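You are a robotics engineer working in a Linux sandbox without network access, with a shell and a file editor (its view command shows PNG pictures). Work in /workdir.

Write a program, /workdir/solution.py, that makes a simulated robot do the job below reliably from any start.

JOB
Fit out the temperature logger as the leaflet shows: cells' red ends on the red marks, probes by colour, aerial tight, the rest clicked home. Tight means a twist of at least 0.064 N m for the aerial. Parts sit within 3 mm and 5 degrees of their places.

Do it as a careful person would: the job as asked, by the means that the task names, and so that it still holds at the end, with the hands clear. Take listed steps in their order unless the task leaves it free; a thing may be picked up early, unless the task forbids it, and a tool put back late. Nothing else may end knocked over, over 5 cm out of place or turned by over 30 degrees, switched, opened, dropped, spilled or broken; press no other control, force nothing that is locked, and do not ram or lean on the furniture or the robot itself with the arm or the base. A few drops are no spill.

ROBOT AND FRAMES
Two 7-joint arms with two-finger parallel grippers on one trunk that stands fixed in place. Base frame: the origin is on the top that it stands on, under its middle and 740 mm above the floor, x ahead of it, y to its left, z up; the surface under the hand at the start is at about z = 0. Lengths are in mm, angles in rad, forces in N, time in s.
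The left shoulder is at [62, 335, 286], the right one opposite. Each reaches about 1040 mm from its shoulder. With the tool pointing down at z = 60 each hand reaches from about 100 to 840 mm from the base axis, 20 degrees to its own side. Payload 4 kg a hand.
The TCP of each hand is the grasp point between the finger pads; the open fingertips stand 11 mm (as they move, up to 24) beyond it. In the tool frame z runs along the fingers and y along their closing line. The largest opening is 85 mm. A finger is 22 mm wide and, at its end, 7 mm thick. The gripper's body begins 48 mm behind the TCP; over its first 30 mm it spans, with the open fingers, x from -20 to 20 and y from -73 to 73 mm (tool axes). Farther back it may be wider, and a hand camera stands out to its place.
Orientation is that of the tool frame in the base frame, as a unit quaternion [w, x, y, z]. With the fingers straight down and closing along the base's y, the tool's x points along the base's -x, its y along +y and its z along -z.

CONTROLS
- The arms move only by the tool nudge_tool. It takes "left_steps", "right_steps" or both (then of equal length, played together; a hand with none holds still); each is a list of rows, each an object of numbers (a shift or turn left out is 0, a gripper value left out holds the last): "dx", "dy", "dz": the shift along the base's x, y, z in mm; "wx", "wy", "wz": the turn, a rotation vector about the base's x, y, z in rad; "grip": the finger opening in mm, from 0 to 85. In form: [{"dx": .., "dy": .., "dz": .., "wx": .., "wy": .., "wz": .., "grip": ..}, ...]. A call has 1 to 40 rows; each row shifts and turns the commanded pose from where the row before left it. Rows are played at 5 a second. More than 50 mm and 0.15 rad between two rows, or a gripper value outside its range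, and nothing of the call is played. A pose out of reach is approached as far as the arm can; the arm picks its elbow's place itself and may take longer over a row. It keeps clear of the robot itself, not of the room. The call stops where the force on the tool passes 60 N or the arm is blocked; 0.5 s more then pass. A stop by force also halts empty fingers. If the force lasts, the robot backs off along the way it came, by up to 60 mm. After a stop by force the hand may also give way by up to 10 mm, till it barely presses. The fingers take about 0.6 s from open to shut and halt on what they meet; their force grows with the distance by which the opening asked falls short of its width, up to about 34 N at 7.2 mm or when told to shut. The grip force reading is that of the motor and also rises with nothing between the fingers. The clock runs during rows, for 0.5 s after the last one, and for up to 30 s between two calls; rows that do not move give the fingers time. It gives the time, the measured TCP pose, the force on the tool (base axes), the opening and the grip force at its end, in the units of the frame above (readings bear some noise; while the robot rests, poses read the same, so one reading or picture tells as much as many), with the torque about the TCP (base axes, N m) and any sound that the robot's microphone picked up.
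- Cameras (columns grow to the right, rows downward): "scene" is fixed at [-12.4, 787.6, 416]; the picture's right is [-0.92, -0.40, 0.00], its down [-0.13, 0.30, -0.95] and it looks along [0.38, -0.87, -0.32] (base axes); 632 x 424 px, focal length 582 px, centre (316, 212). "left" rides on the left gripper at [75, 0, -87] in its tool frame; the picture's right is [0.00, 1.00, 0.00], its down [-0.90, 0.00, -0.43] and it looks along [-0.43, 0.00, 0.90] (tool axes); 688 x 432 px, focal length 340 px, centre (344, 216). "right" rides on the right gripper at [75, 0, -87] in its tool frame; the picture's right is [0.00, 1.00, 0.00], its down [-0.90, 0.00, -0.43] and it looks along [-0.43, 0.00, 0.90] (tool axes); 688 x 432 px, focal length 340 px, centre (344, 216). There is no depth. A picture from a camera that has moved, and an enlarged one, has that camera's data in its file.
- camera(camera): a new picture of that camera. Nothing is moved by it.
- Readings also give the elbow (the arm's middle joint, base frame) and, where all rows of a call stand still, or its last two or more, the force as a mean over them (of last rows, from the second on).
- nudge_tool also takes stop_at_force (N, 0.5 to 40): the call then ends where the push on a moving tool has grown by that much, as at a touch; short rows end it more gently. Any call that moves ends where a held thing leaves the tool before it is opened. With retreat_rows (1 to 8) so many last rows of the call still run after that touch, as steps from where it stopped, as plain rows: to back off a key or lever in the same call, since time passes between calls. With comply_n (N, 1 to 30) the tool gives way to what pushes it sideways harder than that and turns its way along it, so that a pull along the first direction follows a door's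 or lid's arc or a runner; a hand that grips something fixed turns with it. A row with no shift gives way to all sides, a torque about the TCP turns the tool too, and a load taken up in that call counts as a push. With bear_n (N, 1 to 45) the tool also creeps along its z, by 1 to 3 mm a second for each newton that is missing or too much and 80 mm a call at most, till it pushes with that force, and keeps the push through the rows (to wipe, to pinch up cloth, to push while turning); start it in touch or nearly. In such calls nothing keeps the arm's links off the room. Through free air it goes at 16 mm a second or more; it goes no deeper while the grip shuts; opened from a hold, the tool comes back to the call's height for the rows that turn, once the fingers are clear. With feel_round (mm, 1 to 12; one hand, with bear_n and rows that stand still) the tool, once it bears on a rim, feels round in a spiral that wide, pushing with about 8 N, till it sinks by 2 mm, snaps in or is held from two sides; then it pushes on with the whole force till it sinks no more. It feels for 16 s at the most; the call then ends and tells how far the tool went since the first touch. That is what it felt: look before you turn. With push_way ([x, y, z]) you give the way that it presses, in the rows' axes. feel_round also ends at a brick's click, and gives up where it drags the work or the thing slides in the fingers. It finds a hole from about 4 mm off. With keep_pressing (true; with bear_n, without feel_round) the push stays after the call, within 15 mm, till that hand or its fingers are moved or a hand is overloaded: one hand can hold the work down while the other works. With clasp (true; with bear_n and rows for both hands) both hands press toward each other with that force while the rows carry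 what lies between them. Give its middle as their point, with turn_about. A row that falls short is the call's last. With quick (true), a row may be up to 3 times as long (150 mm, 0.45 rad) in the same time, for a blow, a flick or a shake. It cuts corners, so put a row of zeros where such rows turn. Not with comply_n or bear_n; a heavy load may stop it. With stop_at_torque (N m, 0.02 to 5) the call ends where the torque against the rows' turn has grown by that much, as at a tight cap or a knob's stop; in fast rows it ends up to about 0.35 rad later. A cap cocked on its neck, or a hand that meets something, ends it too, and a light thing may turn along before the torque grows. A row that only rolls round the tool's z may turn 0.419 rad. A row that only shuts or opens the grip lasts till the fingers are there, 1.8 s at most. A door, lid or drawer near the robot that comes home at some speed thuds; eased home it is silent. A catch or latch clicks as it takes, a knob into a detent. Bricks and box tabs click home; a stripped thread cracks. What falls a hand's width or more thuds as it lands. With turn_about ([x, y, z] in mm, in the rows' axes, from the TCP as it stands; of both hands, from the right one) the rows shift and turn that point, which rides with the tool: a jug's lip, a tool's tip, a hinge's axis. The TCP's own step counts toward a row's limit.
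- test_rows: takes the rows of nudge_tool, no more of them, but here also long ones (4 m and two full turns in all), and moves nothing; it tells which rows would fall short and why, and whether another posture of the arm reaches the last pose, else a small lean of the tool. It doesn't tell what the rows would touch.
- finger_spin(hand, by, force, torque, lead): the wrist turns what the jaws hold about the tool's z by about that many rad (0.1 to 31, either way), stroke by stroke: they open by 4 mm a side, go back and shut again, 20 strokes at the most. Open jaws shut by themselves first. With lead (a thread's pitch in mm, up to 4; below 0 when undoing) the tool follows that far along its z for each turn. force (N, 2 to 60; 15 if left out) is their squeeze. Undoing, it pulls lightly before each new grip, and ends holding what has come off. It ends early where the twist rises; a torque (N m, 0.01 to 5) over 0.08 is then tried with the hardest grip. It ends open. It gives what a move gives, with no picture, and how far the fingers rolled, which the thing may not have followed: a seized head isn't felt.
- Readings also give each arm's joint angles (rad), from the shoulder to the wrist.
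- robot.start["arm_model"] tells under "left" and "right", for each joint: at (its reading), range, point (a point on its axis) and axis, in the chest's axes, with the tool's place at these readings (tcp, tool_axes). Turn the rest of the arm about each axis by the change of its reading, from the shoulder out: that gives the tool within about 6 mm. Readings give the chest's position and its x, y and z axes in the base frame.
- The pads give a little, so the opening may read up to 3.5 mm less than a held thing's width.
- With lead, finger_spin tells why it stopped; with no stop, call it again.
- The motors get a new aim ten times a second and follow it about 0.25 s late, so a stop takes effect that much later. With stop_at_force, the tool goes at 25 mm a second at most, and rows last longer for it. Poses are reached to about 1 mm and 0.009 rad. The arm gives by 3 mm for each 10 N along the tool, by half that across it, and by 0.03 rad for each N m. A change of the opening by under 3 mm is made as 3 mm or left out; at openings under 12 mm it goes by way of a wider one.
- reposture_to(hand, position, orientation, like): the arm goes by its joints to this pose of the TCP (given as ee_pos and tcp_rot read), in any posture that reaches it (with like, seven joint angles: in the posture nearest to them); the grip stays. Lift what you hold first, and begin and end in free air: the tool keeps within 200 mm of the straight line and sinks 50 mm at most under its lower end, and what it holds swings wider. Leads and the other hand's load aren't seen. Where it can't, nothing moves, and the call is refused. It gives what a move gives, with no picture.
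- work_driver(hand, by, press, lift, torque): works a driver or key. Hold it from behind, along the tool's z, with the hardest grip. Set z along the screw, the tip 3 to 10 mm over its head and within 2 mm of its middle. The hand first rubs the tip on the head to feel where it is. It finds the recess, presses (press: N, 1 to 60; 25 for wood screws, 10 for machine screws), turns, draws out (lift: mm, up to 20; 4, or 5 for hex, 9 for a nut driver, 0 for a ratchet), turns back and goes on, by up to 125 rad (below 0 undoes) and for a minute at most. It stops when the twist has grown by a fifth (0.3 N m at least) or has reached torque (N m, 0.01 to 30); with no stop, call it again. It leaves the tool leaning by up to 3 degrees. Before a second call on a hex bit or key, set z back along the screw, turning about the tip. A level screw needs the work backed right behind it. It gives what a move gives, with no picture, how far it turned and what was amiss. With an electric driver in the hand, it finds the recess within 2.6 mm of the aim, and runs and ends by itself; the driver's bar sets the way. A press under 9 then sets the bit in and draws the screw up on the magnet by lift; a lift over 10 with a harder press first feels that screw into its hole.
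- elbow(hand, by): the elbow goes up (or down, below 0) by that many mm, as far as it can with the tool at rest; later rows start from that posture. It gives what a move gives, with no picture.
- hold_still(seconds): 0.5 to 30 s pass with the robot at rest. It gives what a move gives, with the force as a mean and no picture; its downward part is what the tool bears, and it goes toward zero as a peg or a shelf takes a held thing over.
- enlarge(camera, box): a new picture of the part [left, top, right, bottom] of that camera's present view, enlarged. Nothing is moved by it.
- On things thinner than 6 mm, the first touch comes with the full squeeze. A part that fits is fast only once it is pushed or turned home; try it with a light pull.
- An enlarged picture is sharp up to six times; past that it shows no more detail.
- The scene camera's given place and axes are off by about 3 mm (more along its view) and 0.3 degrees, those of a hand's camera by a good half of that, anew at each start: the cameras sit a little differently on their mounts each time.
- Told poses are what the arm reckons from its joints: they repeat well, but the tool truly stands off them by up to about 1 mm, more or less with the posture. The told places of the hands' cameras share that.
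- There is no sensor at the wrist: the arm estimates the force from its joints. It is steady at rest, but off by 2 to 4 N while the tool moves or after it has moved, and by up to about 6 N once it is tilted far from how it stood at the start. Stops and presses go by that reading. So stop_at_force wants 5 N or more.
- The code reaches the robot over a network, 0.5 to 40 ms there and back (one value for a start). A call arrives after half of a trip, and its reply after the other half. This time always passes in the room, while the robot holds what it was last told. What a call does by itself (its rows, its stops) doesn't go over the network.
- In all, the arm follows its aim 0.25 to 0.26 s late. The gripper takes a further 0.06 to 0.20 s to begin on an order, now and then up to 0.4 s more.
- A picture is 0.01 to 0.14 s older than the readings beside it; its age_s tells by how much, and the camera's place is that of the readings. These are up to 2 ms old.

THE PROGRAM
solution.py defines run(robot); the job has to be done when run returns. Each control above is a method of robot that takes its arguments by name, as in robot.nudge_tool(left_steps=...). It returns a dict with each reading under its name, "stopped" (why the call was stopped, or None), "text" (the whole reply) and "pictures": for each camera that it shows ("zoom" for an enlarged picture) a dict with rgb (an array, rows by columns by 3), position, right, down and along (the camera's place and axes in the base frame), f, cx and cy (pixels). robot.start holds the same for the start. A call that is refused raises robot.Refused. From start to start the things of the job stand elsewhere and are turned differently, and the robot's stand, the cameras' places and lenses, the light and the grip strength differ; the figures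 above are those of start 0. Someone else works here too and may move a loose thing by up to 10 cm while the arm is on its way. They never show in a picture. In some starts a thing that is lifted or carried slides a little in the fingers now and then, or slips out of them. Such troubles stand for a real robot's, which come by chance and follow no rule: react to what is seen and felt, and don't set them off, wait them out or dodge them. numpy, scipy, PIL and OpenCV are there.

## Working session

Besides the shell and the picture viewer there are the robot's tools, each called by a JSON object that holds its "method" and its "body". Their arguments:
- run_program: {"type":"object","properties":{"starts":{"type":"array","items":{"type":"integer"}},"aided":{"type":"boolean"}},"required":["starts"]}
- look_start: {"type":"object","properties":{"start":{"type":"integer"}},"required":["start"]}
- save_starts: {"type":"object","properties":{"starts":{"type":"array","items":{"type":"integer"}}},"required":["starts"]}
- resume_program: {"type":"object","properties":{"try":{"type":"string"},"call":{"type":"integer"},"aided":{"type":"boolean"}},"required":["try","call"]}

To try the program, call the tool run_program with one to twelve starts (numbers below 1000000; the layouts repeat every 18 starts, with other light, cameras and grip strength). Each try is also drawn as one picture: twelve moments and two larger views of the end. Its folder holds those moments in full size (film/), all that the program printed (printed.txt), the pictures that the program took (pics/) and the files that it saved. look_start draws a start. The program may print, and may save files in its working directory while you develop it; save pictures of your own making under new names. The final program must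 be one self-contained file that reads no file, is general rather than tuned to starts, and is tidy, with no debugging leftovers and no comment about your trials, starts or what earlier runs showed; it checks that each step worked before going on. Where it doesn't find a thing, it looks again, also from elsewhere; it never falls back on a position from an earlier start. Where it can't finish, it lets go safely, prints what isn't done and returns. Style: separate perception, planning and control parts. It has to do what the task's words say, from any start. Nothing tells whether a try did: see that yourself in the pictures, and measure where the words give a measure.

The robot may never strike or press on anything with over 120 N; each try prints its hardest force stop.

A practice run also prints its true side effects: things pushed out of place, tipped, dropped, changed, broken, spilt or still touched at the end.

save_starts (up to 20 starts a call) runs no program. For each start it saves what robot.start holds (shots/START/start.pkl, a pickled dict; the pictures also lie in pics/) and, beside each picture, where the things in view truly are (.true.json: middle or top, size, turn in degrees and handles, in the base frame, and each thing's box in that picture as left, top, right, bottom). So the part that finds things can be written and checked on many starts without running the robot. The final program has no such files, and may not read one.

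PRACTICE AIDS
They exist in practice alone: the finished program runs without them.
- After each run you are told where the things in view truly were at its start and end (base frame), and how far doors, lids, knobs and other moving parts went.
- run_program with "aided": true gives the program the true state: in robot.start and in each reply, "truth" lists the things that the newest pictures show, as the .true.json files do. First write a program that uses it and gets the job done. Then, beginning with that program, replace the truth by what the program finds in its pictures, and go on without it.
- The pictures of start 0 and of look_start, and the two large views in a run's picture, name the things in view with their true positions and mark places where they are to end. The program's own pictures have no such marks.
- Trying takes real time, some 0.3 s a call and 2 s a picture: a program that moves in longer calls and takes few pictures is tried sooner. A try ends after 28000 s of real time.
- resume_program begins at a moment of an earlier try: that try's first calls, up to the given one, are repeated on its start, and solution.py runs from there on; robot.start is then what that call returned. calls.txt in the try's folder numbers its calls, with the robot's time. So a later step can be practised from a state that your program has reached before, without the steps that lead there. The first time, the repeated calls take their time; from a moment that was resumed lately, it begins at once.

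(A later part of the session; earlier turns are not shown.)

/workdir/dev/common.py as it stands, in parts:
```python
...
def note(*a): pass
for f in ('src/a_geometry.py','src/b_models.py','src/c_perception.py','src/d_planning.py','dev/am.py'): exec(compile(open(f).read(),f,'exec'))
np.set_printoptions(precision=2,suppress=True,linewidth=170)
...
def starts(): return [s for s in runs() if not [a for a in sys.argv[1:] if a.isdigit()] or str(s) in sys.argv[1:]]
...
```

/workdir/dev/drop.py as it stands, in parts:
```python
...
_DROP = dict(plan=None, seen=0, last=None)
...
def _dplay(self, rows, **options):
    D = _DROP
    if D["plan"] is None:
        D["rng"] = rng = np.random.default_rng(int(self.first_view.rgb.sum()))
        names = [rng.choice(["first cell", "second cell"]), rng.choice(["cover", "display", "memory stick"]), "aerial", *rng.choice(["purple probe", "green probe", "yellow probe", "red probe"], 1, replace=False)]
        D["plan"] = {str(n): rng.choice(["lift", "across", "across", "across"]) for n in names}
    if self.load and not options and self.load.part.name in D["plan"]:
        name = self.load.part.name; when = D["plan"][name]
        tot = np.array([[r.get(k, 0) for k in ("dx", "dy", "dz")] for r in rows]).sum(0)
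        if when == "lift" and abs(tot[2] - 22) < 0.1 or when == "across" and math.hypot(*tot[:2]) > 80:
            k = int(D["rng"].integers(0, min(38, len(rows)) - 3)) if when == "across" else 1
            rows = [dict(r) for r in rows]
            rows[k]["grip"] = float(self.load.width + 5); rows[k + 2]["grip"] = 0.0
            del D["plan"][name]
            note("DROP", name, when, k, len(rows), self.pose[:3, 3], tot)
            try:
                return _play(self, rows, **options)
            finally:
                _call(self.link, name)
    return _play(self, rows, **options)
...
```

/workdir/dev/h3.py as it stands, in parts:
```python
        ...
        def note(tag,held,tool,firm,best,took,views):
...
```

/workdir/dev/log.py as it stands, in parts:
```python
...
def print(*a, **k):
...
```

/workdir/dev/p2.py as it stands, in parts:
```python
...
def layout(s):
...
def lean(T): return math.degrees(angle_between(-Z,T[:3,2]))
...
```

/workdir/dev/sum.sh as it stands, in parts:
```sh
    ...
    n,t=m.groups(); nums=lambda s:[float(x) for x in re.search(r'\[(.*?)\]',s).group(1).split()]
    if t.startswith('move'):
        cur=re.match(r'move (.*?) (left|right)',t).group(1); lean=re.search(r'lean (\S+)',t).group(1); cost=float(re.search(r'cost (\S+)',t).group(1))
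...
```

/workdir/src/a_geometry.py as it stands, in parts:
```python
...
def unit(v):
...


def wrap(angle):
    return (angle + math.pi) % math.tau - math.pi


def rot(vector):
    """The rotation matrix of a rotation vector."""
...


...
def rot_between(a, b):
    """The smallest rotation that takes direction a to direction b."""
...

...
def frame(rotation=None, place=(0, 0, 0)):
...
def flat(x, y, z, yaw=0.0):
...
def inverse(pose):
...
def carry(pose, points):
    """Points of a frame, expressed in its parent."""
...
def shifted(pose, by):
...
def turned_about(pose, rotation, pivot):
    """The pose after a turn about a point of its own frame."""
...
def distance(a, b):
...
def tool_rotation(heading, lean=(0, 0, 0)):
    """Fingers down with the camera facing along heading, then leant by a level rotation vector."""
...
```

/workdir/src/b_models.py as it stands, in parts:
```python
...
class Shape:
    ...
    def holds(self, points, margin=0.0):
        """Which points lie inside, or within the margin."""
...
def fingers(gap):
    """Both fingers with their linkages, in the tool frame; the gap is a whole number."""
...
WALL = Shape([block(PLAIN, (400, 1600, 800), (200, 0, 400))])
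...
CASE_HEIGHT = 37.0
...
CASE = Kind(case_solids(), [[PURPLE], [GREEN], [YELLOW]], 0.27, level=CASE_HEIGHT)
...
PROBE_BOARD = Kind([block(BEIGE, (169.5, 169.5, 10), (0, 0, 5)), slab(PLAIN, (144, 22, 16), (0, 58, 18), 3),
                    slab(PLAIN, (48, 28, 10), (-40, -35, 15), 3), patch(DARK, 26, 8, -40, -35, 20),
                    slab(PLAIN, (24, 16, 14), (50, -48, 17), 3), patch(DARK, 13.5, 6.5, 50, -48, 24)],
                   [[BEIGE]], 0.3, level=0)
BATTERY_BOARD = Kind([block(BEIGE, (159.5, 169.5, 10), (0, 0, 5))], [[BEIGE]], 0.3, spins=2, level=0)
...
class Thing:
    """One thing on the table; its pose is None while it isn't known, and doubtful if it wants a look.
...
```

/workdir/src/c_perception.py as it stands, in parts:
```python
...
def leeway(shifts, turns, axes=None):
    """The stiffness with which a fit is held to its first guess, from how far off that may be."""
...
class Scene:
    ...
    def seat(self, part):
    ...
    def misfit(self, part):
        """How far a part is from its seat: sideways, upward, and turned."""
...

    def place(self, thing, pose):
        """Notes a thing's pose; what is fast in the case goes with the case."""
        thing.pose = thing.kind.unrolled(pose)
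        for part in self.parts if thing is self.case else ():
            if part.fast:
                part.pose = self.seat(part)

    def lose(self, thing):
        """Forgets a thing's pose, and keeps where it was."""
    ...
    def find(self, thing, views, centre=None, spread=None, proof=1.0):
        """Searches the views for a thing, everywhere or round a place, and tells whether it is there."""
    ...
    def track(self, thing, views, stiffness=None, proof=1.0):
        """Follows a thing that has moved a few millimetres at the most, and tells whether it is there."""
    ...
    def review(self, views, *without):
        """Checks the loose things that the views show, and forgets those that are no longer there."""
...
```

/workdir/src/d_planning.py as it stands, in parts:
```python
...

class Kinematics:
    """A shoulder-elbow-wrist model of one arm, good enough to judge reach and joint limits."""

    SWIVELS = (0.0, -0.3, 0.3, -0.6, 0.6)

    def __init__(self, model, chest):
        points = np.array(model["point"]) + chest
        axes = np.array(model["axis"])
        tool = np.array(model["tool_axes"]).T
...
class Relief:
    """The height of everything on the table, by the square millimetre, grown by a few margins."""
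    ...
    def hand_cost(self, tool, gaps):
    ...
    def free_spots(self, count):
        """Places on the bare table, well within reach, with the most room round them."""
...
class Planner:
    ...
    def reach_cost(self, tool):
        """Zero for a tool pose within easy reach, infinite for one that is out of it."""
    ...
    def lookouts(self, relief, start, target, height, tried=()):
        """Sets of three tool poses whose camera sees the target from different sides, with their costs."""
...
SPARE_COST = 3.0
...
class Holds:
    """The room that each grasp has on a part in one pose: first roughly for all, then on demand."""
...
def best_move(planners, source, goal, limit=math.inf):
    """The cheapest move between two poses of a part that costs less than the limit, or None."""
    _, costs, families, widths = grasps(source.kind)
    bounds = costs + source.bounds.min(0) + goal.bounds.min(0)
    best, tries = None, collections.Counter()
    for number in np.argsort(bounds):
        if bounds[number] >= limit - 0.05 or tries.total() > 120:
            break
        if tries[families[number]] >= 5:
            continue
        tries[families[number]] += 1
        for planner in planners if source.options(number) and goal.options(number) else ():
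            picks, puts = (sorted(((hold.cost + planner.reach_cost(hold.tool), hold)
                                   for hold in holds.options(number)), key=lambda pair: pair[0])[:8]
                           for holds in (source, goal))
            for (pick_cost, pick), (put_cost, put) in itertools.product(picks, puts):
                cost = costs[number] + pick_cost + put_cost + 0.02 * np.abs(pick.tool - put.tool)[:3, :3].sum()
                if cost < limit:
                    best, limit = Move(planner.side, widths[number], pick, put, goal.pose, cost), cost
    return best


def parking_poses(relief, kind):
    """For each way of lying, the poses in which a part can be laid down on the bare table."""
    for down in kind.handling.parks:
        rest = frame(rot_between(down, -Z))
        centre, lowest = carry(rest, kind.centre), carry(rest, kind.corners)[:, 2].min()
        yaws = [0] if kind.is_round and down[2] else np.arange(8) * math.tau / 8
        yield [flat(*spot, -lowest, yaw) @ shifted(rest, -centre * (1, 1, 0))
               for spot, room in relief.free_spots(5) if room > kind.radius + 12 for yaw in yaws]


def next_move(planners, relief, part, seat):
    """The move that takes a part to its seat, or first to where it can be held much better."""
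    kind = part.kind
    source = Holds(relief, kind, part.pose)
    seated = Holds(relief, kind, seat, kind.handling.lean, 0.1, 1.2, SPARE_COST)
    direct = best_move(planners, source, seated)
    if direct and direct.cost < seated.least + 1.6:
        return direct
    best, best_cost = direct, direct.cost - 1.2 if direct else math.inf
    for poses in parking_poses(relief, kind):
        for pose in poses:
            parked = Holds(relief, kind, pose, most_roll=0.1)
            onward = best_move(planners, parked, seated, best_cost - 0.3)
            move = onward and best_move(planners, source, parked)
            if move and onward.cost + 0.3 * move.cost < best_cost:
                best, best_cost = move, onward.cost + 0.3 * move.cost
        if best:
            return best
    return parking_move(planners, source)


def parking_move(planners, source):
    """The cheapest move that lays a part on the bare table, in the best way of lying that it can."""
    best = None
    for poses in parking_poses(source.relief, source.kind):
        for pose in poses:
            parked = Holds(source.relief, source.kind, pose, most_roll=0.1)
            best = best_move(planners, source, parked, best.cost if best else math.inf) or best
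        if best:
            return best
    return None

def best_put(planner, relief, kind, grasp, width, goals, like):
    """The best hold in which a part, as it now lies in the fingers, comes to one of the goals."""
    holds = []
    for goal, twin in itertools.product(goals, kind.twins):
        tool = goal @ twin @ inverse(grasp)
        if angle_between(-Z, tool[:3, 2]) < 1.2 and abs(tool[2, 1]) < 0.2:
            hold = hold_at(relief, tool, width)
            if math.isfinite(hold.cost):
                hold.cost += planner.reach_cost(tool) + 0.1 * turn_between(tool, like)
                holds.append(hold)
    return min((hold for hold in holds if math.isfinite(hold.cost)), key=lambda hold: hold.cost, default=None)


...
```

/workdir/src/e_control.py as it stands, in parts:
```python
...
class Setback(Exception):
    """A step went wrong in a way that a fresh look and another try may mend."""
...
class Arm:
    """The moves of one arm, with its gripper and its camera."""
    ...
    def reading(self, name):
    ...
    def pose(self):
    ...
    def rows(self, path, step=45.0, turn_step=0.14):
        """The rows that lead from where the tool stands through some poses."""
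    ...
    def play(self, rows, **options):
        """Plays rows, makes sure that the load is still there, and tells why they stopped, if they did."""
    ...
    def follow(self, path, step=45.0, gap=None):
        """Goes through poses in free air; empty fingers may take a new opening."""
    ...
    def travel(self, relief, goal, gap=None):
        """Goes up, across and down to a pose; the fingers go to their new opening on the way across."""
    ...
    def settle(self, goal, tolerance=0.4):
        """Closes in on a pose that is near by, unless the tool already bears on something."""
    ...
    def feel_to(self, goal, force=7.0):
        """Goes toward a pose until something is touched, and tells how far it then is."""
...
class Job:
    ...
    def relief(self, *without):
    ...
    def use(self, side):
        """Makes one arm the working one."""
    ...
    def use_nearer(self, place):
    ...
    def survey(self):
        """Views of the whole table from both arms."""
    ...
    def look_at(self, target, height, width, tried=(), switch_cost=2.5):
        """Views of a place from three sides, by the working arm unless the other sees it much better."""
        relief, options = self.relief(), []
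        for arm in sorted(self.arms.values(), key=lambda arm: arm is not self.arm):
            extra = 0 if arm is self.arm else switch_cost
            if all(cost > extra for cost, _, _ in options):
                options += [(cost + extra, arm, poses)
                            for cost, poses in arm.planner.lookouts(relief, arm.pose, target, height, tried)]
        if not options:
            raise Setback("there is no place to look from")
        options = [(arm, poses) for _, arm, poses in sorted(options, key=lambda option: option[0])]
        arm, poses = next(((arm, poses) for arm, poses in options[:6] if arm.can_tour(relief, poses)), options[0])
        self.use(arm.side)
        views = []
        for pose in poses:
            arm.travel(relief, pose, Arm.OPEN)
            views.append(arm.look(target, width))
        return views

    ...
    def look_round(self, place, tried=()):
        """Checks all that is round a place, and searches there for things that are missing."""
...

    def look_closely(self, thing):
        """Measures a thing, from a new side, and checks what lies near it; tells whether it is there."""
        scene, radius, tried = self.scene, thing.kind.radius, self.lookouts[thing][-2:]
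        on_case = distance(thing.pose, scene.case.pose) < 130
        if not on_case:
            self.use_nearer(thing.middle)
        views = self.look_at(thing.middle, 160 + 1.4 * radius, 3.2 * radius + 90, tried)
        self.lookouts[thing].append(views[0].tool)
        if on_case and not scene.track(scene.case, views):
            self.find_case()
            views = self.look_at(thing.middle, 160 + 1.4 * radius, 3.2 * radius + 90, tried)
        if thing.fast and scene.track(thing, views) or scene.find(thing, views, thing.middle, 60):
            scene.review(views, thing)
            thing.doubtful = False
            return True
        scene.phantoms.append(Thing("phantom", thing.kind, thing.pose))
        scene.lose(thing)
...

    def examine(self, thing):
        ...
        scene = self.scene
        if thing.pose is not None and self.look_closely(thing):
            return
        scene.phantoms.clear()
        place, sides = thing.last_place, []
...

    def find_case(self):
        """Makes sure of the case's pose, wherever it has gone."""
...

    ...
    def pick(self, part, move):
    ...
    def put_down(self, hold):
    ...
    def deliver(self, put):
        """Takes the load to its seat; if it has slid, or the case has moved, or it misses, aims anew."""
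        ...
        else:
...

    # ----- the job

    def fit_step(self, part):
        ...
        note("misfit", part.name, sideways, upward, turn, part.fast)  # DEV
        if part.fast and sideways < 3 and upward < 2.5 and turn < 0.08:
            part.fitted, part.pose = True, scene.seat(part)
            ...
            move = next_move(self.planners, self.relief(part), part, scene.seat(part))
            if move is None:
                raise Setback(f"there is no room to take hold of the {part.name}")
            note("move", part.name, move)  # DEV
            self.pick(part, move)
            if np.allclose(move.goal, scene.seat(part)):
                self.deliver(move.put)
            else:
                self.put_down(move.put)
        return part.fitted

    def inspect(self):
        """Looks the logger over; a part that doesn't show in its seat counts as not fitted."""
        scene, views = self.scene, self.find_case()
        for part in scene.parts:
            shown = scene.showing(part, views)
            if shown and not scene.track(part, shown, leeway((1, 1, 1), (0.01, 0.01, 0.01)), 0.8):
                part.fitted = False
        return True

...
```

```bash
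cd /workdir && cat > dev/p4.py <<'EOF'
import sys
A=sys.argv[1:]; sys.argv=sys.argv[:1]
exec(open('dev/p2.py').read().split("if __name__")[0])
rng=np.random.default_rng(int(A[0])); N=int(A[1]); only=A[2:]
def exact(things,pts):
    return np.any([t.kind.holds(carry(inverse(t.pose),pts),0.2) for t in things],axis=0).any()
S=starts()
for it in range(N):
    s=S[rng.integers(len(S))]; case,fixed,parts=layout(s)
    if len(parts)<10: continue
    i=int(rng.integers(10))
    if only: i=int(rng.choice([int(o) for o in only]))
    p=parts[i]; k=p.kind
    for q in parts[:i]: q.pose=case.pose@q.seat
    others=fixed+[q for q in parts if q is not p]+[Thing("wall", WALL, flat(fixed[2].pose[0, 3] + 115, 0, 0))]
    a,b=p.middle,(case.pose@p.seat)[:3,3]
    for _ in range(200):
        c=a+(b-a)*rng.uniform(0,1.2)+rng.normal(size=3)*60
        down=k.downs[rng.integers(len(k.downs))] if not k.is_round else X
        rest=frame(rot_between(down,-Z)); rest=shifted(rest,-carry(rest,k.centre)*(1,1,0)-Z*carry(rest,k.corners)[:,2].min())
        level=0
        for t in fixed[1:]:
            l=carry(inverse(t.pose),c)
            if t.kind is CASE and abs(l[0])<100 and abs(l[1])<70: level=CASE_HEIGHT
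            if t.kind in (PROBE_BOARD,BATTERY_BOARD) and abs(l[0])<78 and abs(l[1])<80: level=10
        P=flat(c[0],c[1],level+0.4,rng.uniform(0,7))@rest
        if not exact(others,carry(P,k.cloud)): break
    else: continue
    how='free'
    if k.is_round or rng.random()<0.4:
        d=unit(np.cross(P[:3,2],Z)) if k.is_round else rot(Z*rng.uniform(0,7))@X
        for n in range(150):
            if exact(others,carry(shifted(P,d),k.cloud)): how='touch'; break
            P=shifted(P,d)
        if how=='touch' and k.is_round and rng.random()<0.5:
            for n in range(60):
                for dd,dy in ((0.7,0),(0.7,0.03),(0.7,-0.03),(0.3,0.03),(0.3,-0.03)):
                    Q=shifted(turned_about(P,rot(Z*dy),k.centre),unit(np.cross(P[:3,2],Z))*dd)
                    if not exact(others,carry(Q,k.cloud)): P=Q; how='snug'; break
                else: break
        if how=='free' and level: continue
    p.pose=P; seat=case.pose@p.seat; log=[]; t0=time.time(); R=Relief(others)
    for m_ in range(5):
        m=next_move(planners,R,p,seat)
        if m is None: log.append('NO MOVE'); break
        log.append(f"w{m.width:g}/{m.cost:.1f}/{lean(m.pick.tool):.0f},{lean(m.put.tool):.0f}"); p.pose=m.goal
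        if m.goal is seat: break
    else: log.append('LOOP')
    print(s,p.name,how,'lvl',level,'down',down.round(1),carry(P,k.centre).round(),' '.join(log),f'{time.time()-t0:.0f}s',flush=True)
EOF
(timeout 500 python3 dev/p4.py 1 200 > /tmp/p4a.txt &  timeout 500 python3 dev/p4.py 2 200 2 5 6 > /tmp/p4b.txt; wait); cat /tmp/p4a.txt /tmp/p4b.txt | grep -v "bad pose" | sort -k2,3 | cut -c1-170
```

```text
19 aerial free lvl 0 down [1. 0. 0.] [ 228. -394.    9.] w17/2.5/45,45 w17/2.8/0,0 9s
21 aerial free lvl 0 down [1. 0. 0.] [107. 100.   9.] w17/3.2/34,56 w17/2.2/0,0 7s
26 aerial snug lvl 0 down [1. 0. 0.] [218. 137.   9.] w17/0.9/0,0 w17/2.5/45,45 w17/2.3/0,0 29s
26 aerial snug lvl 10 down [1. 0. 0.] [ 321. -190.   19.] w17/4.3/34,56 w17/2.3/0,0 9s
28 aerial snug lvl 37.0 down [1. 0. 0.] [270.  -4.  46.] w10/6.1/45,45 w17/2.3/0,0 9s
30 aerial snug lvl 10 down [1. 0. 0.] [297. -81.  19.] w17/4.4/34,56 w17/2.3/0,0 15s
19 aerial touch lvl 0 down [1. 0. 0.] [155. 251.   9.] w10/6.2/45,45 w17/3.0/0,0 17s
19 aerial touch lvl 0 down [1. 0. 0.] [397. -13.   9.] w10/6.8/37,56 w17/3.0/0,0 6s
22 aerial touch lvl 0 down [1. 0. 0.] [ 303. -172.    9.] w17/3.8/34,56 w17/2.3/0,0 4s
22 aerial touch lvl 37.0 down [1. 0. 0.] [285. -67.  46.] w10/5.2/34,56 w17/2.3/0,0 7s
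23 aerial touch lvl 10 down [1. 0. 0.] [269. 199.  19.] w10/5.5/37,56 w17/2.2/0,0 6s
23 aerial touch lvl 37.0 down [1. 0. 0.] [261. 139.  46.] w17/2.5/45,45 w17/2.2/0,0 12s
26 aerial touch lvl 0 down [1. 0. 0.] [283. -18.   9.] w17/1.0/0,0 w17/0.6/0,0 w17/4.7/45,45 w17/2.3/0,0 54s
28 aerial touch lvl 0 down [1. 0. 0.] [443. -56.   9.] w10/8.2/34,56 w17/2.3/0,0 3s
31 aerial touch lvl 0 down [1. 0. 0.] [274. 114.   9.] w17/3.0/34,56 w17/2.3/0,0 9s
32 aerial touch lvl 0 down [1. 0. 0.] [ 193. -191.    9.] w17/3.7/45,45 w17/2.3/0,0 4s
33 aerial touch lvl 10 down [1. 0. 0.] [ 233. -184.   19.] w10/5.6/34,56 w17/2.3/0,0 17s
35 aerial touch lvl 37.0 down [1. 0. 0.] [261. 144.  46.] w17/2.5/34,56 w17/2.2/0,0 4s
19 cover free lvl 10 down [-0. -0. -1.] [304. 378.  26.] w42/1.0/11,11 0s
21 cover free lvl 37.0 down [0. 1. 0.] [347. -55.  58.] w32/2.2/34,56 w42/2.5/34,56 w42/0.6/0,0 31s
21 cover free lvl 37.0 down [1. 0. 0.] [273. -59. 101.] w42/1.8/56,34 w42/0.6/0,0 10s
22 cover free lvl 10 down [-0. -0. -1.] [333. 324.  26.] w42/0.6/0,0 0s
24 cover free lvl 10 down [0. 1. 0.] [389. 315.  31.] w32/2.0/34,56 w42/1.6/56,34 w42/0.6/0,0 43s
24 cover free lvl 37.0 down [0. 1. 0.] [396. 197.  58.] w32/2.0/34,56 w42/1.6/56,34 w42/0.6/0,0 32s
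25 cover free lvl 0 down [0. 1. 0.] [435. 405.  21.] w32/2.0/34,56 w42/1.6/56,34 w42/0.8/0,0 40s
26 cover free lvl 0 down [1. 0. 0.] [434. 233.  64.] w42/2.7/56,34 w42/1.1/0,0 11s
30 cover free lvl 0 down [1. 0. 0.] [308. 220.  64.] w42/2.8/45,45 w42/0.8/0,0 17s
32 cover free lvl 10 down [1. 0. 0.] [343. 232.  74.] w42/1.6/56,34 w42/0.6/0,0 17s
33 cover free lvl 37.0 down [0. 1. 0.] [308. -17.  58.] w32/2.0/34,56 w42/2.7/34,56 w42/0.8/0,0 34s
34 cover free lvl 10 down [-0. -0. -1.] [337. 305.  26.] w42/0.6/0,0 0s
33 cover touch lvl 0 down [0. 1. 0.] [109. 235.  21.] w32/2.6/34,56 w42/1.7/0,0 w42/2.7/34,56 w42/0.8/0,0 34s
34 cover touch lvl 0 down [1. 0. 0.] [296. 261.  64.] w42/2.5/0,0 w42/1.7/0,0 w42/2.6/34,56 w42/0.8/0,0 67s
35 cover touch lvl 0 down [0. 0. 1.] [275. 263.  16.] w42/2.0/34,56 w42/2.9/45,45 w42/0.8/0,0 49s
35 cover touch lvl 10 down [-0. -0. -1.] [488. 284.  26.] w42/0.6/0,0 0s
30 display free lvl 37.0 down [0. 1. 0.] [329. 119.  54.] w54/1.5/34,27 w54/1.2/29,0 4s
35 display free lvl 0 down [-0. -1. -0.] [241. -68.  17.] w54/1.2/22,39 w54/0.8/29,0 11s
20 display touch lvl 0 down [0. 1. 0.] [239.   4.  17.] NO MOVE 22s
30 display touch lvl 0 down [ 0.  -0.5 -0.9] [385. -51.  12.] w54/1.5/6,23 0s
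20 first cell touch lvl 0 down [1. 0. 0.] [112. 279.  13.] w50/2.6/30,0 w26/0.9/0,0 35s
27 green probe touch lvl 10 down [1. 0. 0.] [ 394. -200.   18.] w5/5.4/0,0 w15.8/3.0/56,34 7s
31 green probe snug lvl 0 down [1. 0. 0.] [280. -93.   8.] NO MOVE 6s
20 memory stick touch lvl 10 down [0. 0. 1.] [243. -81.  33.] w19/2.6/45,45 w19/3.0/56,34 12s
22 memory stick touch lvl 37.0 down [0. 0. 1.] [255. -66.  60.] w19/2.4/45,45 w19/3.2/56,34 7s
24 memory stick touch lvl 0 down [1. 0. 0.] [371. -31.  10.] NO MOVE 24s
19 purple probe touch lvl 37.0 down [1. 0. 0.] [161. 158.  45.] w15.8/2.1/0,0 w15.8/3.0/56,34 7s
24 purple probe snug lvl 0 down [1. 0. 0.] [448. -77.   8.] w5/7.0/11,11 w15.8/3.2/56,34 6s
24 purple probe touch lvl 37.0 down [1. 0. 0.] [375. 116.  45.] w15.8/2.9/15,0 w15.8/3.2/56,34 6s
25 purple probe touch lvl 0 down [1. 0. 0.] [ 479. -142.    8.] w5/5.2/0,0 w15.8/3.0/56,34 6s
29 purple probe free lvl 0 down [1. 0. 0.] [ 608. -277.    8.] w15.8/0.5/0,0 w15.8/3.3/45,45 10s
30 purple probe free lvl 0 down [1. 0. 0.] [ 468. -355.    8.] w15.8/0.6/0,0 w15.8/3.2/56,34 5s
30 purple probe snug lvl 37.0 down [1. 0. 0.] [307. -22.  45.] w15.8/4.1/45,45 4s
30 purple probe snug lvl 37.0 down [1. 0. 0.] [456. 242.  45.] NO MOVE 8s
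32 purple probe snug lvl 37.0 down [1. 0. 0.] [ 271. -103.   45.] w15.8/3.6/11,11 w15.8/2.9/56,34 13s
23 red probe touch lvl 0 down [1. 0. 0.] [61. -9.  8.] NO MOVE 11s
27 red probe snug lvl 0 down [1. 0. 0.] [ 399. -175.    8.] NO MOVE 10s
35 red probe snug lvl 0 down [1. 0. 0.] [129. 343.   8.] w15.8/3.5/45,45 w15.8/3.5/45,45 7s
24 second cell touch lvl 37.0 down [1. 0. 0.] [324. 101.  50.] w50/1.3/0,0 w26/0.6/0,0 30s
26 second cell free lvl 0 down [1. 0. 0.] [112. 197.  13.] w26/1.8/22,22 1s
34 second cell snug lvl 0 down [1. 0. 0.] [ 65. -19.  13.] w50/2.5/41,4 w26/0.9/0,0 32s
24 yellow probe touch lvl 0 down [1. 0. 0.] [448. -69.   8.] NO MOVE 12s
24 yellow probe touch lvl 37.0 down [1. 0. 0.] [372. 182.  45.] w15.8/1.6/0,0 w15.8/3.2/56,34 8s
25 yellow probe free lvl 0 down [1. 0. 0.] [ 187. -276.    8.] w15.8/4.0/56,34 5s
26 yellow probe snug lvl 10 down [1. 0. 0.] [ 345. -118.   18.] w5/6.2/0,0 w15.8/3.2/56,34 13s
34 yellow probe free lvl 0 down [1. 0. 0.] [ 388. -441.    8.] w15.8/0.6/0,0 w15.8/3.5/56,34 14s
```

```bash
cd /workdir && python3 - <<'EOF'
def sub(f, a, b):
    s=open(f).read(); assert s.count(a)==1,(f,a,s.count(a)); open(f,'w').write(s.replace(a,b))
B,D,E='src/b_models.py','src/d_planning.py','src/e_control.py'
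s=open(D).read()
a=s.index('def parking_poses'); b=s.index('def best_put')
s=s[:a]+'''def parking_poses(relief, kind):
    """For each way of lying, the poses in which a part can be laid down on the bare table."""
    for down in kind.handling.parks:
        rest = frame(rot_between(down, -Z))
        centre, lowest = carry(rest, kind.centre), carry(rest, kind.corners)[:, 2].min()
        yaws = [0] if kind.is_round and down[2] else np.arange(8) * math.tau / 8
        yield [flat(*spot, -lowest, yaw) @ shifted(rest, -centre * (1, 1, 0))
               for spot, room in relief.free_spots(5) if room > kind.radius + 12 for yaw in yaws]


def next_move(planners, relief, part, seat):
    """The move that takes a part to its seat, or first to where it can be held much better."""
    kind = part.kind
    source = Holds(relief, kind, part.pose)
    seated = Holds(relief, kind, seat, kind.handling.lean, 0.1, 1.2, SPARE_COST)
    direct = best_move(planners, source, seated)
    if direct and direct.cost < seated.least + 1.6:
        return direct
    best, best_cost, last_moves = direct, direct.cost - 1.2 if direct else math.inf, []
    for poses in parking_poses(relief, kind):
        for pose in poses:
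            parked = Holds(relief, kind, pose, most_roll=0.1)
            onward = best_move(planners, parked, seated, best_cost - 0.3)
            if onward:
                last_moves.append((onward.cost, pose))
                move = best_move(planners, source, parked)
                if move and onward.cost + 0.3 * move.cost < best_cost:
                    best, best_cost = move, onward.cost + 0.3 * move.cost
        if best:
            return best
    stages = [Holds(relief, kind, pose, most_roll=0.1) for _, pose in sorted(last_moves, key=first)[:5]]
    return parking_move(planners, source, stages)


def parking_move(planners, source, stages):
    """The move that lays a part on the bare table, best where a second one takes it to one of the stages."""
    best, best_cost = None, math.inf
    for poses in parking_poses(source.relief, source.kind):
        for pose in poses:
            parked = Holds(source.relief, source.kind, pose, most_roll=0.1)
            move = best_move(planners, source, parked, best_cost)
            if move:
                seconds = [best_move(planners, parked, stage, best_cost - move.cost) for stage in stages]
                cost = move.cost + min((second.cost for second in seconds if second), default=20)
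                if cost < best_cost:
                    best, best_cost = move, cost
        if best:
            return best
    return None


'''+s[b:]
s+='''

def fingertip_poses(point):
    """Tool poses whose shut fingers stand on a point or nearly so, upright or leaning, with their costs."""
    tips = fingers(0).corners
    leans = [np.zeros(3)] + [rot(Z * k * math.tau / 8) @ X * lean for lean in (0.4, 0.8) for k in range(8)]
    for lean, heading, aside in itertools.product(leans, np.arange(12) * math.tau / 12, (0, -5, 5)):
        rotation = tool_rotation(heading, lean)
        turned_tips = tips @ rotation.T
        lowest = turned_tips[turned_tips[:, 2] < turned_tips[:, 2].min() + 1.5].mean(0)
        yield frame(rotation, point - lowest + aside * rotation[:, 0]), 2 * np.linalg.norm(lean) + 0.05 * abs(aside)


def best_drag(planners, relief, kind, pose):
    """The arm, tool pose and shift with which fingertips drag a part to where it can be gripped, or None."""
    cloud = carry(pose, kind.cloud)
    top = cloud[cloud[:, 2] > cloud[:, 2].max() - 1.5].mean(0)
    core = carry(pose, kind.centre + 0.6 * (kind.cloud - kind.centre)) + Z * 2
    along = unit(pose[:3, 2] * (1, 1, 0)) if abs(pose[2, 2]) < 0.7 else unit(pose[:3, 0] * (1, 1, 0))
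    count = 2 if kind.is_round else 8
    ways = [rot(Z * k * math.tau / count) @ along for k in range(count)]
    for length, way in itertools.product(range(30, 181, 30), ways):
        steps = np.linspace(0, length, length // 5 + 1)[:, None] * way
        if (relief.room(core + steps[1:, None], 1).min() < 0
                or Holds(relief, kind, shifted(pose, steps[-1])).least > SPARE_COST):
            continue
        options = []
        for tool, cost in fingertip_poses(top):
            if math.isfinite(relief.hand_cost(tool, (0,))):
                cost += max(relief.hand_cost(shifted(tool, step), (0,)) for step in steps[::2])
                options += [(cost + planner.reach_cost(tool) + planner.reach_cost(shifted(tool, steps[-1])),
                             planner.side, tool) for planner in planners if math.isfinite(cost)]
        cost, side, tool = min(options, key=first, default=(math.inf, None, None))
        if math.isfinite(cost):
            return side, tool, steps[-1]
    return None
'''
s=s.replace('key=lambda pair: pair[0]','key=first')
open(D,'w').write(s)
sub('src/a_geometry.py','''def wrap(angle):''','''def first(items):
    return items[0]


def wrap(angle):''')
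EOF
grep -n "first" src/*.py | grep -v '"""' | grep -v first_ | cut -c1-150
```

```text
src/a_geometry.py:31:def first(items):
src/b_models.py:123:                first = hit < reach[rays]
src/b_models.py:124:                reach[rays[first]], colour[rays[first]] = hit[first], solid.colour
src/b_models.py:199:    parks: the directions that may point down when it is laid on the bare table, the best first.
src/b_models.py:200:    depth: how far over its seat it can first meet the case.
src/b_models.py:219:    keys: groups of colours that it is first picked out by.  proof: the support that a sighting needs.
src/b_models.py:354:             for name, x in zip(("first", "second"), BAY_XS)]
src/d_planning.py:44:        first = zyz_angles(upper, side)
src/d_planning.py:46:        return [np.array([*first, bend, *zyz_angles(wrist, way)]) * self.signs for way in (1, -1)]
src/d_planning.py:79:    first = math.atan2(way * rotation[1, 2], way * rotation[0, 2]) if abs(middle) > 1e-3 else 0.0
src/d_planning.py:80:    return first, middle, yaw_of(rot(-Y * middle) @ rot(-Z * first) @ rotation)
src/d_planning.py:189:            first, last = self.in_the_open(start, pull), self.in_the_open(end, pull)
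src/d_planning.py:190:            path = [start, *tool_line(first, last, turns, 30, 0.13)]
src/d_planning.py:192:                path[1:] = *tool_line(start, first, 0, 30), *path[1:], *tool_line(last, end, 0, 30)
src/d_planning.py:233:    first = X if axis[2] else Z
src/d_planning.py:235:    plane = (span[:, None, None] * first + span[:, None] * np.cross(axis, first)).reshape(-1, 3)
src/d_planning.py:244:        along = rot(axis * bearing * math.tau / 32) @ first
src/d_planning.py:369:                                   for hold in holds.options(number)), key=first)[:8]
src/d_planning.py:408:    stages = [Holds(relief, kind, pose, most_roll=0.1) for _, pose in sorted(last_moves, key=first)[:5]]
src/d_planning.py:483:        cost, side, tool = min(options, key=first, default=(math.inf, None, None))
src/e_control.py:87:        for first in range(0, len(rows), 40):
src/e_control.py:88:            stopped = self.link.call("nudge_tool", **{f"{self.side}_steps": rows[first:first + 40]}, **options)["stopped"]
src/e_control.py:140:        for goes_first in (self.planner.station(400, 250), self.planner.in_the_open(goal), None):
src/e_control.py:146:            if goes_first is None:
src/e_control.py:149:            self.reposture(goes_first)
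src/kin.py:38:        first = zyz_angles(upper, side)
src/kin.py:40:        return [np.array([*first, bend, *zyz_angles(wrist, way)]) * self.signs for way in (1, -1)]
src/kin.py:73:    first = math.atan2(way * rotation[1, 2], way * rotation[0, 2]) if abs(middle) > 1e-3 else 0.0
src/kin.py:74:    return first, middle, yaw_of(rot(-Y * middle) @ rot(-Z * first) @ rotation)
```

```bash
cd /workdir && python3 - <<'EOF'
def sub(f, a, b):
    s=open(f).read(); assert s.count(a)==1,(f,a,s.count(a)); open(f,'w').write(s.replace(a,b))
B,D,E='src/b_models.py','src/d_planning.py','src/e_control.py'
sub('src/a_geometry.py','''def first(items):
    return items[0]


''','')
s=open(D).read().replace('key=first','key=cost_first')
s=s.replace('''class Kinematics:''','''def cost_first(option):
    """The key that ranks options which begin with their cost."""
    return option[0]


class Kinematics:''',1)
open(D,'w').write(s)
sub(E,'key=lambda option: option[0]','key=cost_first')
sub(E,'''            if move is None:
                raise Setback(f"there is no room to take hold of the {part.name}")
            note("move", part.name, move)  # DEV
            self.pick(part, move)
            if np.allclose(move.goal, scene.seat(part)):
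                self.deliver(move.put)
            else:
                self.put_down(move.put)
        return part.fitted
''','''            note("move", part.name, move)  # DEV
            if move is None:
                self.drag(part)
            elif np.allclose(move.goal, scene.seat(part)):
                self.pick(part, move)
                self.deliver(move.put)
            else:
                self.pick(part, move)
                self.put_down(move.put)
        return part.fitted
''')
sub(E,'''    # ----- the job
''','''    def drag(self, part):
        """Drags a part that can't be gripped where it lies into the open, with the fingertips on its top."""
        choice = best_drag(self.planners, self.relief(part), part.kind, part.pose)
        if choice is None:
            raise Setback(f"there is no room to take hold of the {part.name}")
        side, tool, shift = choice
        note("drag", part.name, side, tool, shift)  # DEV
        arm, over = self.use(side), shifted(tool, Z * 15)
        arm.travel(self.relief(), over, 0)
        arm.settle(over)
        arm.feel_to(shifted(tool, -Z * 3), 5)
        pressed = shifted(arm.pose, Z * Arm.GIVE * (arm.reading("contact_force")[2] - 8))
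        arm.play(arm.rows([pressed]) + [{}, {}])
        arm.play(arm.rows([shifted(arm.pose, shift)], 5), stop_at_force=15)
        self.scene.place(part, shifted(part.pose, (arm.pose - tool)[:3, 3] * (1, 1, 0)))
        arm.follow([shifted(arm.pose, Z * 15)], 5)

    # ----- the job
''')
sub(E,'''        if thing.pose is not None and self.look_closely(thing):
            return
        scene.phantoms.clear()''','''        if thing.pose is not None and self.look_closely(thing):
            return
        scene.phantoms.clear()''')
s=open('dev/p4.py').read()
s=s.replace("if m is None: log.append('NO MOVE'); break","""if m is None:
            d=best_drag(planners,R,k,p.pose)
            if d is None: log.append('NO MOVE'); break
            log.append(f'DRAG{d[2].round()}/{lean(d[1]):.0f}'); p.pose=shifted(p.pose,d[2]); continue""")
open('dev/p4.py','w').write(s)
EOF
rm src/kin.py; (timeout 560 python3 dev/p4.py 1 200 > /tmp/p4a.txt &  timeout 560 python3 dev/p4.py 2 200 2 5 6 > /tmp/p4b.txt; wait); cat /tmp/p4a.txt /tmp/p4b.txt | grep -v "bad pose" | wc -l;  cat /tmp/p4a.txt /tmp/p4b.txt | grep -E "DRAG|NO MOVE|LOOP|w.*/.* w.*/.* w.*/" | cut -c1-170
```

```text
79
26 aerial touch lvl 0 down [1. 0. 0.] [283. -18.   9.] w17/1.0/0,0 w17/2.5/45,45 w17/2.3/0,0 44s
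23 red probe touch lvl 0 down [1. 0. 0.] [61. -9.  8.] NO MOVE 12s
24 yellow probe touch lvl 0 down [1. 0. 0.] [448. -69.   8.] NO MOVE 13s
20 display touch lvl 0 down [0. 1. 0.] [239.   4.  17.] DRAG[-12. -27.   0.]/0 w54/1.6/34,27 w54/1.2/29,0 36s
35 cover touch lvl 0 down [0. 0. 1.] [275. 263.  16.] w42/2.4/34,56 w42/1.6/56,34 w42/0.8/0,0 31s
27 red probe snug lvl 0 down [1. 0. 0.] [ 399. -175.    8.] DRAG[60. -1.  0.]/0 w15.8/2.1/0,0 w15.8/3.2/56,34 30s
31 green probe snug lvl 0 down [1. 0. 0.] [280. -93.   8.] DRAG[30.  5.  0.]/23 w15.8/1.1/0,0 w15.8/3.0/56,34 11s
24 memory stick touch lvl 0 down [1. 0. 0.] [371. -31.  10.] DRAG[-27. -13.   0.]/23 w45/3.7/0,0 w12/4.1/56,34 25s
24 cover free lvl 37.0 down [0. 1. 0.] [396. 197.  58.] w32/2.0/34,56 w42/1.6/56,34 w42/0.6/0,0 33s
30 purple probe snug lvl 37.0 down [1. 0. 0.] [456. 242.  45.] DRAG[ 1. 90.  0.]/0 w5/5.6/0,0 w15.8/3.5/45,45 15s
32 red probe snug lvl 0 down [1. 0. 0.] [407.  11.   8.] DRAG[-30.  52.   0.]/0 w15.8/1.9/15,0 w15.8/3.0/56,34 10s
32 cover free lvl 0 down [0. 1. 0.] [421. 139.  21.] w32/2.0/34,56 w42/1.6/56,34 w42/0.6/0,0 42s
33 cover touch lvl 0 down [0. 1. 0.] [109. 235.  21.] w32/2.7/34,56 w42/1.6/56,34 w42/0.8/0,0 25s
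21 cover free lvl 37.0 down [0. 1. 0.] [347. -55.  58.] w32/2.3/34,56 w42/1.6/56,34 w42/0.6/0,0 42s
26 aerial snug lvl 0 down [1. 0. 0.] [218. 137.   9.] w17/0.9/0,0 w17/2.5/45,45 w17/2.3/0,0 25s
24 cover free lvl 10 down [0. 1. 0.] [389. 315.  31.] w32/2.0/34,56 w42/1.6/56,34 w42/0.6/0,0 35s
33 cover free lvl 37.0 down [0. 1. 0.] [308. -17.  58.] w32/2.1/34,56 w42/1.6/56,34 w42/0.8/0,0 27s
34 cover touch lvl 0 down [1. 0. 0.] [296. 261.  64.] w42/2.5/0,0 w42/1.6/56,34 w42/0.8/0,0 28s
25 cover free lvl 0 down [0. 1. 0.] [435. 405.  21.] w32/2.0/34,56 w42/1.6/56,34 w42/0.8/0,0 33s
31 aerial touch lvl 0 down [1. 0. 0.] [315. -85.   9.] w17/3.4/15,0 w17/2.5/45,45 w17/2.3/0,0 24s
20 aerial free lvl 0 down [1. 0. 0.] [  23. -200.    9.] w17/1.4/0,0 w17/2.5/45,45 w17/2.3/0,0 16s
20 cover free lvl 10 down [0. 0. 1.] [248. 287.  26.] w42/2.4/34,56 w42/1.6/56,34 w42/1.0/0,0 40s
22 cover free lvl 10 down [0. 0. 1.] [351. 232.  26.] w42/1.6/34,56 w42/2.0/56,34 w42/0.7/0,0 27s
```

```bash
cd /workdir && python3 - <<'EOF'
def sub(f, a, b):
    s=open(f).read(); assert s.count(a)==1,(f,a,s.count(a)); open(f,'w').write(s.replace(a,b))
B,D,E='src/b_models.py','src/d_planning.py','src/e_control.py'
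s=open(E).read()
a=s.index('    def look_closely'); b=s.index('    def find_case')
s=s[:a]+'''    def close_views(self, thing):
        """Views of a thing from a new side. A doubtful thing that can't be looked at gives none."""
        radius = thing.kind.radius
        try:
            views = self.look_at(thing.middle, 160 + 1.4 * radius, 3.2 * radius + 90, self.lookouts[thing][-2:])
        except Setback:
            if thing.doubtful:
                return []
            raise
        self.lookouts[thing].append(views[0].tool)
        return views

    def look_closely(self, thing):
        """Measures a thing and checks what lies near it; tells whether it is there."""
        scene = self.scene
        on_case = distance(thing.pose, scene.case.pose) < 130
        if not on_case:
            self.use_nearer(thing.middle)
        views = self.close_views(thing)
        if views and on_case and not scene.track(scene.case, views):
            self.find_case()
            views = self.close_views(thing)
        if views and (thing.fast and scene.track(thing, views) or scene.find(thing, views, thing.middle, 60)):
            scene.review(views, thing)
            thing.doubtful = False
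            return True
        scene.phantoms.append(Thing("phantom", thing.kind, thing.pose))
        scene.lose(thing)
        return False

    def examine(self, thing):
        """Makes sure of a thing's pose; if it isn't where it was, looks round there, then everywhere."""
        scene = self.scene
        if thing.pose is not None and self.look_closely(thing):
            return
        scene.phantoms.clear()
        place, sides = thing.last_place, []
        for wide in (False, False, True, True):
            if wide:
                views = self.survey()
                scene.review(views)
                scene.find(thing, views, proof=0.6)
            elif place is not None:
                with contextlib.suppress(Setback):
                    sides.append(self.look_round(place, sides)[0].tool)
            if thing.pose is not None and self.look_closely(thing):
                scene.phantoms.clear()
                return
        raise Setback(f"the {thing.name} is not to be seen")

'''+s[b:]
open(E,'w').write(s)
sub(E,'''            if shown and not scene.track(part, shown, leeway((1, 1, 1), (0.01, 0.01, 0.01)), 0.8):
                part.fitted = False
''','''            if shown:
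                part.fitted = scene.track(part, shown, leeway((1,) * 3, (0.01,) * 3), 0.8) and scene.is_home(part)
                note("inspected", part.name, *scene.misfit(part), part.fitted)  # DEV
''')
sub(E,'''        if part.fast and sideways < 3 and upward < 2.5 and turn < 0.08:''','''        if scene.is_home(part):''')
sub('src/c_perception.py','''    def place(self, thing, pose):''','''    def is_home(self, part):
        sideways, upward, turn = self.misfit(part)
        return part.fast and sideways < 3 and upward < 2.5 and turn < 0.08

    def place(self, thing, pose):''')
s=open('dev/drop.py').read()
s=s.replace('''names = [rng.choice(["first cell", "second cell"]), rng.choice(["cover", "display", "memory stick"]), "aerial", *rng.choice(["purple probe", "green probe", "yellow probe", "red probe"], 1, replace=False)]''',
'''names = ["cover", rng.choice(["second cell", "display", "memory stick"]), *rng.choice(["aerial", "aerial", "purple probe", "green probe", "yellow probe", "red probe"], 2, replace=False)]''')
s=s.replace('rng.choice(["lift", "across", "across", "across"])','"across"').replace('len(rows)) - 3)','len(rows)) - 5)').replace('rows[k + 2]["grip"]','rows[k + 4]["grip"]')
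s=s.replace('''            del D["plan"][name]
''','''            del D["plan"][name]
            if D["rng"].random() < 0.4: D["last"] = name
''')
s+='''_next_move = next_move
def next_move(planners, relief, part, seat):
    if _DROP["last"] == part.name:
        _DROP["last"] = None
        if best_drag(planners, relief, part.kind, part.pose): return None
    return _next_move(planners, relief, part, seat)
'''
open('dev/drop.py','w').write(s)
s=open('dev/sum.sh').read()
s=s.replace("    if t.startswith('move'):","    if t.startswith('move') and t.split()[-1]=='None': out.append(f'{n}:NOMOVE')\n    elif t.startswith('drag'): out.append(f'{n}:drag')\n    elif t.startswith('inspected') and 'False' in t: out.append(f'{n}:{t}')\n    elif t.startswith('move'):")
open('dev/sum.sh','w').write(s)
EOF
python build.py dev/drop.py
```

```text
2333 lines
```

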